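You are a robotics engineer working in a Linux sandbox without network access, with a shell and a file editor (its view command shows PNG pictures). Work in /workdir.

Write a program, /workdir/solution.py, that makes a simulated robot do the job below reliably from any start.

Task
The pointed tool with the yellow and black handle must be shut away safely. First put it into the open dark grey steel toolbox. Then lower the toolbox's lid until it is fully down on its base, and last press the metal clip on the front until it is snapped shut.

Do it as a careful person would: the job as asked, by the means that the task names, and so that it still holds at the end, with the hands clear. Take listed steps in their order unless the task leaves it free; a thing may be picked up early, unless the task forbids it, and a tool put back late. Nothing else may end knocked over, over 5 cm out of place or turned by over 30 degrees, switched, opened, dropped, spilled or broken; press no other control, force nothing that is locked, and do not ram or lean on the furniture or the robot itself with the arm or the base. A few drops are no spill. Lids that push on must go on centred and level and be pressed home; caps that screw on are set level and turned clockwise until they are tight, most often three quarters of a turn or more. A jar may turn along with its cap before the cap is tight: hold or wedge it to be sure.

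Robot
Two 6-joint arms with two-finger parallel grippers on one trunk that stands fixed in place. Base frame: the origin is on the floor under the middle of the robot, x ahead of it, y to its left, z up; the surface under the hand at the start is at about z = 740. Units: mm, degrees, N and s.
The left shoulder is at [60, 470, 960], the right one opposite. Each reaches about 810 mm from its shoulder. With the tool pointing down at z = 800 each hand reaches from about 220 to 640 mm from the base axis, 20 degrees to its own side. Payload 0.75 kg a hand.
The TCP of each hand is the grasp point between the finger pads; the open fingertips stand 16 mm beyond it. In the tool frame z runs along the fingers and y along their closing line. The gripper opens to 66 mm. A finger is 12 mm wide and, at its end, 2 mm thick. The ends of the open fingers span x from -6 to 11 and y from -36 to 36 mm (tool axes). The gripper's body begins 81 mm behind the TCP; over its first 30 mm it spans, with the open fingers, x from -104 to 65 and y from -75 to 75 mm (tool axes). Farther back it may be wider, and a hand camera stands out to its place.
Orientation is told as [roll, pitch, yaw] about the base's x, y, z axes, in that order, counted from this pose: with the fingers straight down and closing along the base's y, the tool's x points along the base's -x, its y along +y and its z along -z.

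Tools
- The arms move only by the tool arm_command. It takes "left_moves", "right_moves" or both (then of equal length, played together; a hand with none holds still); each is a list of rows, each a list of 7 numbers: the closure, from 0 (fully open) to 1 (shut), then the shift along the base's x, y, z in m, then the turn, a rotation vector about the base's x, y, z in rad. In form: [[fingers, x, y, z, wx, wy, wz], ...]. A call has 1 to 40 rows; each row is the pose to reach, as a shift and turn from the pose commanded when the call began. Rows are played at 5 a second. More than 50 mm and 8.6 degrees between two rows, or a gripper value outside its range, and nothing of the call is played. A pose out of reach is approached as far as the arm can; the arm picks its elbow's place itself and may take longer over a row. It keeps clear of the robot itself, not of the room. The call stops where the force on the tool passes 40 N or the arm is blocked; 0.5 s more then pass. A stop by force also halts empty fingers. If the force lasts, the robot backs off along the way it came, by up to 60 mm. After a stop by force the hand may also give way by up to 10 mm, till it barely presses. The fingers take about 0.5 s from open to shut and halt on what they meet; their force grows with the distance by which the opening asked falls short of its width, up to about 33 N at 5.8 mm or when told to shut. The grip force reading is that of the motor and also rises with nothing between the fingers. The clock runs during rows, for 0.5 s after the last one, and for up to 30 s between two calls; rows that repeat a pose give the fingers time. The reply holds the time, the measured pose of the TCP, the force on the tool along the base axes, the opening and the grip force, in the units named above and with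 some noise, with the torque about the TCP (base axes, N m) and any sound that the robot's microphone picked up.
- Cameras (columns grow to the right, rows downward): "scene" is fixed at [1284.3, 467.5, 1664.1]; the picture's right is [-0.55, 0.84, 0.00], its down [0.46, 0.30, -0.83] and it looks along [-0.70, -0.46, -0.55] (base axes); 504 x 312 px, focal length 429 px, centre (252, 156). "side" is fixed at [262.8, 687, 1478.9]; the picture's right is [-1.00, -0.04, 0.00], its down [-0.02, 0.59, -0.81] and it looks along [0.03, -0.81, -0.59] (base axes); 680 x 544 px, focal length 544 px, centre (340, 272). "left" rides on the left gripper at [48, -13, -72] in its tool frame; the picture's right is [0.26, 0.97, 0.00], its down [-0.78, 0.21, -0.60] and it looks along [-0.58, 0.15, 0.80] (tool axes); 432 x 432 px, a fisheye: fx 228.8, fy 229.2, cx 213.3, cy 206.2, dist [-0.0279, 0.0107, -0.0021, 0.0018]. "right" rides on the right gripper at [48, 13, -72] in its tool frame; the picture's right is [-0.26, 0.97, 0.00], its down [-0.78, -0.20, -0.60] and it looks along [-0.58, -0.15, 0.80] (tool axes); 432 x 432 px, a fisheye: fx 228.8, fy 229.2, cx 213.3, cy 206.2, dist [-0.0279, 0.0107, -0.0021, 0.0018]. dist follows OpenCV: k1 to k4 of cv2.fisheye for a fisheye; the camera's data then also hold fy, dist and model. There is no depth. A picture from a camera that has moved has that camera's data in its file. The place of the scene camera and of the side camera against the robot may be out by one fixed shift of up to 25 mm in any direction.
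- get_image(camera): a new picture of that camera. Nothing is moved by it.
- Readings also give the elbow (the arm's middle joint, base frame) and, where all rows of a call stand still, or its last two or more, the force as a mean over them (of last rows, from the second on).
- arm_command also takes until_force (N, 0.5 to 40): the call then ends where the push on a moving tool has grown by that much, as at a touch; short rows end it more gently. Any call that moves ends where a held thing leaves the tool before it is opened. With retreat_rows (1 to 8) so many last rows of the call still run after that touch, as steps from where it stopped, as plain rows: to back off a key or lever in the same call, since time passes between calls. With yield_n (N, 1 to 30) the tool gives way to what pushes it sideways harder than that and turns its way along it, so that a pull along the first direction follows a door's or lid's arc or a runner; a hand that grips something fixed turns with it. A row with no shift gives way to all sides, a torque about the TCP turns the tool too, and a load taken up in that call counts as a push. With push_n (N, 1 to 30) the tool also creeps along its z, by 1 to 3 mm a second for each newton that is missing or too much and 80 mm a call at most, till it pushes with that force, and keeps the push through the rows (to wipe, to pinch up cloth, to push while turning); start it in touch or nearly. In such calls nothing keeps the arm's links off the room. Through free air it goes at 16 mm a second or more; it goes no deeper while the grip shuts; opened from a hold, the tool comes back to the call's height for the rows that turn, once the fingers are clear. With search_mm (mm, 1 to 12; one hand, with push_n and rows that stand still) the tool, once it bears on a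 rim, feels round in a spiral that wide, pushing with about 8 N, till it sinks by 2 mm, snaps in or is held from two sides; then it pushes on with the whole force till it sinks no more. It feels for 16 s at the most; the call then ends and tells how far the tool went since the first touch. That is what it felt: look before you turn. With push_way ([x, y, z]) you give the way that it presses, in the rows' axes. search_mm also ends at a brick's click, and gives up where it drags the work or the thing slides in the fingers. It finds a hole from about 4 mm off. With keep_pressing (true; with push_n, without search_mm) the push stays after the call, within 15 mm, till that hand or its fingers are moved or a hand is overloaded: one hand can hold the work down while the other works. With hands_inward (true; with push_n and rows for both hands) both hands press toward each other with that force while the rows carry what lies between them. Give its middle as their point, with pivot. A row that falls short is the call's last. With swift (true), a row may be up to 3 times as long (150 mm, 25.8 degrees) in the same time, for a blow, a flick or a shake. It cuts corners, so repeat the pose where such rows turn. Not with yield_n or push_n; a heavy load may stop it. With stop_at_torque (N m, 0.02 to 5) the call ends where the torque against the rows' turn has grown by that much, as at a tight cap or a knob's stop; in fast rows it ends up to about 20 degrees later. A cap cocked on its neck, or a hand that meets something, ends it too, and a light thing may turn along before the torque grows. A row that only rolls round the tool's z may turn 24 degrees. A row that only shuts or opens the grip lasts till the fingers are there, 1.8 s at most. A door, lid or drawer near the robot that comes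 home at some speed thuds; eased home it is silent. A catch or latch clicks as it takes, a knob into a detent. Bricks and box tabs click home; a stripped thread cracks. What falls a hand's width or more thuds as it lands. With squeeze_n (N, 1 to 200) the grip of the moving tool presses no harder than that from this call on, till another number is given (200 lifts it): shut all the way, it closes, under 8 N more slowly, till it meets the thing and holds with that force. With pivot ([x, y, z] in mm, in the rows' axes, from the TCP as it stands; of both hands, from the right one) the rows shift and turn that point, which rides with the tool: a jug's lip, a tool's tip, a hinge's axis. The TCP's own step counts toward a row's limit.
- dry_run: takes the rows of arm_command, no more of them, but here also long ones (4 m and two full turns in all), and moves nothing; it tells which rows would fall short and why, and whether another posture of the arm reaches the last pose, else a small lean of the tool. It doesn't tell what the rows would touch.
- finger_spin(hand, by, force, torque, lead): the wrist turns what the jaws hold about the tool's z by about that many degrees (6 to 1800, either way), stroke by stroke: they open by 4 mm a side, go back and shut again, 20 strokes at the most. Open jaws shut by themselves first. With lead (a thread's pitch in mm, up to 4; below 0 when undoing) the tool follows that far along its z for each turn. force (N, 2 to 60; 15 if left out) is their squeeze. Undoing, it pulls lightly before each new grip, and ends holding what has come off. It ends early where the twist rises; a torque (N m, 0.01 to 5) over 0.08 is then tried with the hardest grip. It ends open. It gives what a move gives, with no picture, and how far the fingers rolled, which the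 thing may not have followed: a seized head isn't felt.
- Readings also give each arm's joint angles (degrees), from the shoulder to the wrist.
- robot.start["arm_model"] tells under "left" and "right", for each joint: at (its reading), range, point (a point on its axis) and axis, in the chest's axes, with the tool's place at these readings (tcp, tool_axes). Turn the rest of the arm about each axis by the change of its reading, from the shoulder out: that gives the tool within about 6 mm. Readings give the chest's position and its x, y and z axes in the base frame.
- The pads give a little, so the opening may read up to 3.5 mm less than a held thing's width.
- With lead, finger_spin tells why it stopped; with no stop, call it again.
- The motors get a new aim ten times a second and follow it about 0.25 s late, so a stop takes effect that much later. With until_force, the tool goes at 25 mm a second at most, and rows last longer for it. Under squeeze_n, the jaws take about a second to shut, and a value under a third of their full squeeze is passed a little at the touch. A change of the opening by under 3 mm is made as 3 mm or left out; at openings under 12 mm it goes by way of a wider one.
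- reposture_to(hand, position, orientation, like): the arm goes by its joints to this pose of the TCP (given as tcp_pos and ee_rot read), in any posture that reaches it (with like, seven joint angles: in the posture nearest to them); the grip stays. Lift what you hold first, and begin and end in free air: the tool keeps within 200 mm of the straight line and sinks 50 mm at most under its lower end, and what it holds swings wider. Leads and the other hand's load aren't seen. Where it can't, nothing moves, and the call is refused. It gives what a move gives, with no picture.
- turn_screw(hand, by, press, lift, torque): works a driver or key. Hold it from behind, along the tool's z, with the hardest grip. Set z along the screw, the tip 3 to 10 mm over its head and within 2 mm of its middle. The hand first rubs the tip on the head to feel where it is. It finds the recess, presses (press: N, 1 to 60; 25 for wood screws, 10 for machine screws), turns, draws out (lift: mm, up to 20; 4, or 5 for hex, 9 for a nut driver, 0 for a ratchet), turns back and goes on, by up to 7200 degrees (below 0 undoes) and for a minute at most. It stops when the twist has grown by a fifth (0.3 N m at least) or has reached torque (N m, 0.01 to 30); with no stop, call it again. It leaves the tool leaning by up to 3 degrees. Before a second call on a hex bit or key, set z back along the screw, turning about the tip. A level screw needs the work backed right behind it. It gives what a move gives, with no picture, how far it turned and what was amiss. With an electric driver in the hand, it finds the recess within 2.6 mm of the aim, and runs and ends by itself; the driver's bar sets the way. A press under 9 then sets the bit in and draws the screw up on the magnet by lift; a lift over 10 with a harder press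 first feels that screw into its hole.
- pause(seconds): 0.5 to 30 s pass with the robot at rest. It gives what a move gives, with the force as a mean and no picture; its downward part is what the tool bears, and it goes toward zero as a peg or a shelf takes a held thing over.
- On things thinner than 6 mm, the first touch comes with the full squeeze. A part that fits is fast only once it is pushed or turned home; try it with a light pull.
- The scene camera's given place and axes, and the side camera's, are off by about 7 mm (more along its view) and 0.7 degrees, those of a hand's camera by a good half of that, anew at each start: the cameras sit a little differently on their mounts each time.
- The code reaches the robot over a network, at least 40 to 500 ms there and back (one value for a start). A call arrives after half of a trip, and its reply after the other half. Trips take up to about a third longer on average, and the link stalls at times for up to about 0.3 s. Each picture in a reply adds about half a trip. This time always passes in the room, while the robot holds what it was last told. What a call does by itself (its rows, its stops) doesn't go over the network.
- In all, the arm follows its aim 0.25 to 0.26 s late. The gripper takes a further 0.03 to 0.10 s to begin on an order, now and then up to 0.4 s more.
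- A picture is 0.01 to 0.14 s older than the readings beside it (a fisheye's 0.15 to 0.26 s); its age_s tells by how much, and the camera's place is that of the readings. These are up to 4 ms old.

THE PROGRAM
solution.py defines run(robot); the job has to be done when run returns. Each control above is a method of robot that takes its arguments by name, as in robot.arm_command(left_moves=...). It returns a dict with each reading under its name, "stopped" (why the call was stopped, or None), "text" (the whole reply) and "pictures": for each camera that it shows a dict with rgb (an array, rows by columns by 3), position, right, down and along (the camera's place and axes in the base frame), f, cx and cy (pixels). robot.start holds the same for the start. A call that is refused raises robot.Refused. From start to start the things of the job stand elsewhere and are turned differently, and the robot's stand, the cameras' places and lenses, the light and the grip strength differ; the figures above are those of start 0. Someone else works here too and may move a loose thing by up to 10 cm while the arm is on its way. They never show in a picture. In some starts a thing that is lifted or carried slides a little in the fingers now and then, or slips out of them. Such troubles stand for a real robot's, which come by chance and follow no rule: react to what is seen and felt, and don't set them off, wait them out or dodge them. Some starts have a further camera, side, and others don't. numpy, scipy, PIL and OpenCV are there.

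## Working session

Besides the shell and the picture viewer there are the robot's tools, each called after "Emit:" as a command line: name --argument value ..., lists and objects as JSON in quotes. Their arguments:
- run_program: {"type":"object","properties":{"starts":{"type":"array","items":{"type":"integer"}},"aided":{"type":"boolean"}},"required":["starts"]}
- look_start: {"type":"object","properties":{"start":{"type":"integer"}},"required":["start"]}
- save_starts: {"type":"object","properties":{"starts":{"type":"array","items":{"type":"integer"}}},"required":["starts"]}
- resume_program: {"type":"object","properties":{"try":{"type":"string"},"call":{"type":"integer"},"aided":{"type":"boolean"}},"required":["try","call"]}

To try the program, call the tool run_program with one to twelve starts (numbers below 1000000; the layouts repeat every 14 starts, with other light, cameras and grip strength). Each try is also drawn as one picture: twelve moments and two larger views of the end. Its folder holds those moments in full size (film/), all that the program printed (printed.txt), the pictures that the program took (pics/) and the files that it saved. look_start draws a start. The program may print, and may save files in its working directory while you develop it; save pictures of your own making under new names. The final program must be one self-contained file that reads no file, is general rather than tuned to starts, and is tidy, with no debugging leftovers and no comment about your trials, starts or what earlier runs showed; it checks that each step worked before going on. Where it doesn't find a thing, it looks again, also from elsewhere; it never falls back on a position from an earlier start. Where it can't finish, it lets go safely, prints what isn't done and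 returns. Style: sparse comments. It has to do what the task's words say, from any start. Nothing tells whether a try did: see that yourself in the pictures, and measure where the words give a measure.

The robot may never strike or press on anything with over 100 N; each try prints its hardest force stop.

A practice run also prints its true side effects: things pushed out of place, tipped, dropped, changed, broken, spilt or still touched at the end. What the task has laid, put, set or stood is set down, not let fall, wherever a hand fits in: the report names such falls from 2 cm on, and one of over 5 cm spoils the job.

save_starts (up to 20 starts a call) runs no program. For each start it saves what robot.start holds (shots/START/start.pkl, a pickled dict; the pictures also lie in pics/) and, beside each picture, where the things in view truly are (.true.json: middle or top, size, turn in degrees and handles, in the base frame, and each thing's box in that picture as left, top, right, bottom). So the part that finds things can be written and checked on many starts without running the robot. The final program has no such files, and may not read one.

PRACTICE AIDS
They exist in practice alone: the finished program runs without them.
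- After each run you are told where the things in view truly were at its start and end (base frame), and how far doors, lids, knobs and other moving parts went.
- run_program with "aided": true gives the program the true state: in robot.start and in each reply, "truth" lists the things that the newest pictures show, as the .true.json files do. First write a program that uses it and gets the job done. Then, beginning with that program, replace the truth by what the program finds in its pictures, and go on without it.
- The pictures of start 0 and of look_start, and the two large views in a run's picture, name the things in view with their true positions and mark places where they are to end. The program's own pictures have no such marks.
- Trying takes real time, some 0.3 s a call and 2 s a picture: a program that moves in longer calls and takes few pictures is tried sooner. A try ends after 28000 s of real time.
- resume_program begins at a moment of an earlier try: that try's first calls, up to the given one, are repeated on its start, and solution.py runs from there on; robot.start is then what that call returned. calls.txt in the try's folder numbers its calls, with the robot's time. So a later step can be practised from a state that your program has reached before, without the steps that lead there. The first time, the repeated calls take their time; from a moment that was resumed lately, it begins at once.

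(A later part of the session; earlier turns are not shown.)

View /workdir/v/a.png

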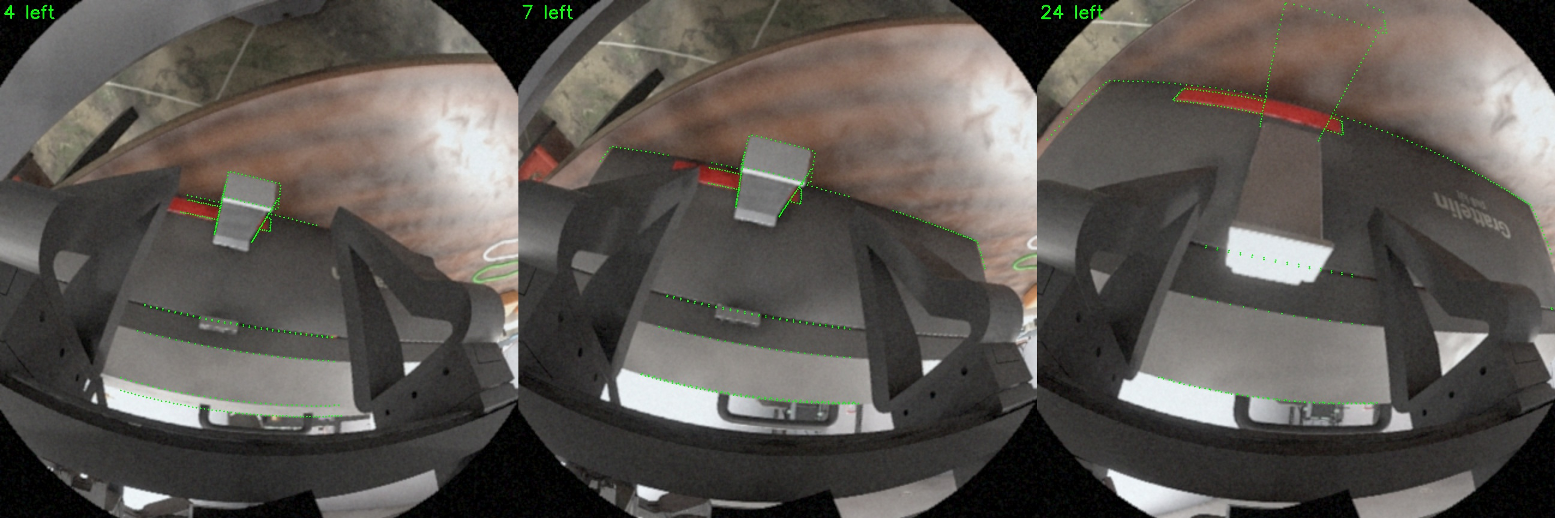

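```bash
cd /workdir && for r in 002_start0 003_start1 004_start0 005_start13 006_start10 006_start4; do echo == $r; ls runs/$r | tr '\n' ' '; echo; cat runs/$r/printed.txt runs/$r/log.txt 2>/dev/null | sed 's/np.float64//g; s/array//g' | grep -i -B7 -A1 click | cut -c1-210 | tail -11; done
```

```text
== 002_start0
calls.txt film film.png pics printed.txt solution.py 
== 003_start1
calls.txt film film.png pics printed.txt solution.py 
== 004_start0
calls.txt film film.png pics printed.txt solution.py 
== 005_start13
calls.txt film film.png pics printed.txt solution.py 
== 006_start10
calls.txt film film.png pics printed.txt solution.py 
20 err [ 2. -4. -1.] F [15. -5. -6.] lid -0.0 latch 16.6 [532.0, -40.0, 807.0] []
10 err [ 1. -1.  2.] F [ 33. -10.  -3.] lid -0.0 latch 6.0 [532.0, -40.0, 807.0] []
0 err [-1. -8. -0.] F [ 22. -10.  -6.] lid -0.0 latch 2.1 [532.0, -40.0, 807.0] []
0 err [-1. -8. -1.] F [ 31. -14.  -4.] lid -0.0 latch 2.1 [532.0, -40.0, 807.0] []
1 err [-0. -8. -1.] F [ 30. -18.  -4.] lid -0.0 latch 1.9 [532.0, -40.0, 807.0] []
2 err [-1. -7. -2.] F [ 29. -19.  -4.] lid -0.0 latch 1.7 [532.0, -40.0, 807.0] []
3 err [-1. -7. -2.] F [ 29. -21.  -3.] lid -0.0 latch 1.6 [532.0, -40.0, 807.0] []
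4 err [-1. 10. -1.] F [ 30. -16.  -3.] lid -0.0 latch -0.0 [540.0, -50.0, 807.0] ['heard: click']
back err [-1. 20. 22.] F [-29.   9.  -2.] lid -0.0 latch 0.0 [540.0, -50.0, 807.0] []
== 006_start4
calls.txt film film.png pics printed.txt solution.py 
60 err [ -2.  -0. -12.] F [-2. -1. -9.] lid -0.0 latch 59.8 [458.0, -105.0, 807.0] []
40 err [ 1.  1. -0.] F [-1.  0. -9.] lid -0.0 latch 40.1 [458.0, -105.0, 807.0] []
20 err [ 1. -2.  0.] F [-2. -1. -9.] lid -0.0 latch 23.9 [458.0, -105.0, 807.0] []
10 err [1. 1. 3.] F [-2. -2. -4.] lid -0.0 latch 13.2 [458.0, -105.0, 807.0] []
0 err [3. 1. 9.] F [-0. -2.  4.] lid -0.0 latch 2.4 [458.0, -105.0, 807.0] []
0 err [2. 3. 7.] F [-7. -7.  2.] lid -0.0 latch 2.1 [458.0, -105.0, 807.0] []
1 err [2. 5. 6.] F [-13. -11.   2.] lid -0.0 latch 1.7 [458.0, -105.0, 807.0] []
2 err [2. 8. 6.] F [-13. -16.   4.] lid -0.0 latch -0.0 [458.0, -105.0, 807.0] ['heard: click']
3 err [3. 9. 5.] F [-13. -22.   8.] lid -0.0 latch -0.0 [459.0, -105.0, 807.0] []
```

```bash
cd /workdir && for r in 002_start0 003_start1 004_start0 005_start13; do echo == $r; cat runs/$r/printed.txt | sed 's/np.float64//g; s/array//g' | tail -12 | cut -c1-170; done; cat runs/006_start10/printed.txt | tail -22 | head -13 | cut -c1-150; grep -n -i "latch" runs/006_start10/solution.py | head -20
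```

```text
== 002_start0
chest position: [0.0, -0.0, 960.0]
chest axes: [[1.0, 0.0, 0.0], [0.0, 1.0, 0.0], [0.0, 0.0, 1.0]]
[]
(([-4.1,  1.6, -2.9]), ([0.5, 0.9, 0.3]))
(([ 2. , -1.5, -8.9]), ([0.8, 1.6, 0.1])) [21.2  0.  10.8]
85 (([  6.1,  -3.7, -10.8]), ([0.3, 1.8, 0.3])) [19.8  1.1  3.9] []
  lid 80.1 [483.0, -140.0, 807.0]
70 (([ 3. , -2.6, -8.6]), ([0.2, 1.9, 0.5])) [17.4  3.7  6.5] []
  lid 63.3 [483.0, -140.0, 807.0]
55 (([ 1.7, -1.9, -6.5]), ([0.1, 1.8, 0.4])) [15.5  6.5  6.4] []
  lid -0.0 [483.0, -140.0, 807.0]
taken
== 003_start1
ik [ 35.  19. 125. 120.  70. -60.] 0.0
(([ 3.7, -4.6, -8.8]), ([ 2.6,  1.3, -0.5])) 21.0
   pic left ([326.0, 70.0, 973.0], 178.0, 88)
ik [ 37.  20. 124. 121.  69. -60.] 0.3
(([-3.1,  0.1,  4.2]), ([ 0.4,  0.2, -0.1]))
   pic right ([326.0, 70.0, 973.0], 179.0, 88)
   pic left ([326.0, 70.0, 973.0], 179.0, 88)
(([-2.9, -4.7, -1.7]), ([-0.3,  0.6, -0.6]))
   pic right ([326.0, 70.0, 973.0], 179.0, 88)
   pic left ([326.0, 70.0, 973.0], 179.0, 88)
   pic side ([326.0, 70.0, 973.0], 179.0, 88)
   pic scene ([326.0, 70.0, 973.0], 179.0, 88)
== 004_start0
under err [-15.4   5.9  42.8] [-3.8  0.8 -0.4] F [ 18.  -10.5  -8.6] lid -0.0 latch 70.0 [482.0, -140.0, 807.0] ['stops so far: 1, the hardest at 40 N']
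60 err [-13.5   4.7  42.4] [-3.4  0.8 -0.3] F [ 18.5 -10.2  -9. ] lid -0.0 latch 70.0 [482.0, -140.0, 807.0] ['stops so far: 1, the hardest at 40 N']
40 err [-13.8   7.7  41.8] [-3.4  0.8 -0.3] F [17.9 -9.8 -8.1] lid -0.0 latch 70.0 [482.0, -140.0, 807.0] ['stops so far: 1, the hardest at 40 N']
20 err [-14.2   7.5  43.5] [-3.5  0.8 -0.6] F [ 20.  -10.8  -7.1] lid -0.0 latch 70.0 [482.0, -140.0, 807.0] ['stops so far: 1, the hardest at 40 N']
10 err [-14.7   7.9  42.8] [-3.5  0.8 -0.5] F [19.1 -9.1 -6.7] lid -0.0 latch 70.0 [482.0, -140.0, 807.0] ['stops so far: 1, the hardest at 40 N']
0 err [-13.8   8.7  43.1] [-3.5  0.8 -0.6] F [18.8 -8.9 -6.2] lid -0.0 latch 70.0 [482.0, -140.0, 807.0] ['stops so far: 1, the hardest at 40 N']
5 err [-13.3   7.7  43.2] [-3.5  0.9 -0.6] F [18.7 -8.  -7. ] lid -0.0 latch 70.0 [482.0, -140.0, 807.0] ['stops so far: 1, the hardest at 40 N']
0 err [-14.2   7.6  43.1] [-3.5  1.  -0.4] F [19.8 -8.6 -6. ] lid -0.0 latch 70.0 [482.0, -140.0, 807.0] ['stops so far: 1, the hardest at 40 N']
-5 err [-13.9   7.2  43.8] [-3.5  0.9 -0.7] F [19.4 -8.7 -5.7] lid -0.0 latch 70.0 [482.0, -140.0, 807.0] ['stops so far: 1, the hardest at 40 N']
-10 err [-14.3   7.6  43.9] [-3.4  1.  -0.6] F [19.8 -7.9 -5.4] lid -0.0 latch 70.0 [482.0, -140.0, 807.0] ['stops so far: 1, the hardest at 40 N']
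-15 err [-13.4   7.9  43.4] [-3.3  1.  -0.5] F [18.8 -7.9 -5.8] lid -0.0 latch 70.0 [482.0, -140.0, 807.0] ['stops so far: 1, the hardest at 40 N']
back err [-9.2  2.7 55. ] [-2.1  0.5 -0.4] F [-17.4   9.3   0.4] lid -0.0 latch 70.0 [482.0, -140.0, 807.0] ['stops so far: 1, the hardest at 40 N']
== 005_start13
right 60 45 right hand would fall short: row 2, 3 (row 2: the arm would meet the robot's body; short by 45.0 mm and 0.0 degrees; another postu
right 60 60 right hand would fall short: row 2, 3 (row 2: the arm would meet the robot's body; short by 46.0 mm and 0.0 degrees; another postu
ik [ 15. -15.  98.   0.  97.  15.] 0.0
left 0 30 left hand would fall short: row 2, 3, 4 (row 2: the arm would meet the robot's body; short by 48.0 mm and 0.0 degrees; another pos
left 0 45 left hand would fall short: row 2, 3 (row 2: the arm would meet the robot's body; short by 36.0 mm and 0.0 degrees; another postur
left 0 60 left hand would fall short: row 2 (row 2: the arm would meet the robot's body; short by 34.0 mm and 0.0 degrees; another posture o
left -30 30 left hand would fall short: row 2, 3, 4 (row 2: the arm would meet the robot's body; short by 48.0 mm and 0.0 degrees; another pos
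left -30 45 left hand would fall short: row 2, 3 (row 2: the arm would meet the robot's body; short by 46.0 mm and 0.0 degrees; another postur
left -30 60 left hand would fall short: row 2, 3 (row 2: the arm would meet the robot's body; short by 49.0 mm and 0.0 degrees; another postur
left -60 30 left hand would fall short: row 1, 2, 3, 4, 5 (row 1: the arm can't take that pose from this posture; short by 43.0 mm and 8.0 deg
left -60 45 left hand would fall short: row 2, 3 (row 2: the arm would meet the robot's body; short by 49.0 mm and 0.0 degrees; another postur
left -60 60 left hand would fall short: row 2, 3 (row 2: the arm would meet the robot's body; short by 50.0 mm and 0.0 degrees; another postur
above err [-1. -0. -0.] F [-10. -15.  -6.] lid 105.0 latch 70.0 [533.0, -40.0, 807.0] []
in err [-1.  3. -5.] F [ 7. 17.  0.] lid 104.7 latch 70.0 [533.0, -40.0, 807.0] []
60 err [  6. -14.  12.] F [10.  2.  4.] lid 67.3 latch 70.0 [533.0, -40.0, 807.0] []
20 err [-4. -2.  2.] F [ 2. -1.  2.] lid 19.6 latch 70.0 [533.0, -40.0, 807.0] []
6 err [-3.  1. -3.] F [-13.   4.   0.] lid 4.7 latch 70.0 [533.0, -40.0, 807.0] []
3 err [-2.  2.  3.] F [-18.   5.   6.] lid 3.6 latch 70.0 [533.0, -40.0, 807.0] []
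out err [ 5. -0.  2.] F [-13.   8.   6.] lid -0.0 latch 70.0 [532.0, -40.0, 807.0] ['heard: thud']
ik [ 72.  56.  33. -24.  98. 105.] 0.0
front err [-1. -3. 12.] F [-29.   9.  -3.] lid -0.0 latch 70.0 [532.0, -40.0, 807.0] []
low err [ 0.  0. -1.] F [ 6. -2.  5.] lid -0.0 latch 70.0 [532.0, -40.0, 807.0] []
under err [ -6.  -9. -20.] F [ 30. -15.  -4.] lid -0.0 latch 70.0 [532.0, -40.0, 807.0] []
60 err [ 0. 13. -2.] F [-4.  1. -5.] lid -0.0 latch 35.1 [532.0, -40.0, 807.0] []
40 err [ 1.  2. -5.] F [-1.  0. -7.] lid -0.0 latch 30.9 [532.0, -40.0, 807.0] []
90:        print(tag,'err',(B@R.err()[0]).round(),'F',(B@R.f).round(),'lid',g('steel toolbox lid','now'),'latch',g('toolbox latch','now'),g('steel toolbox','centre'),snd)
```

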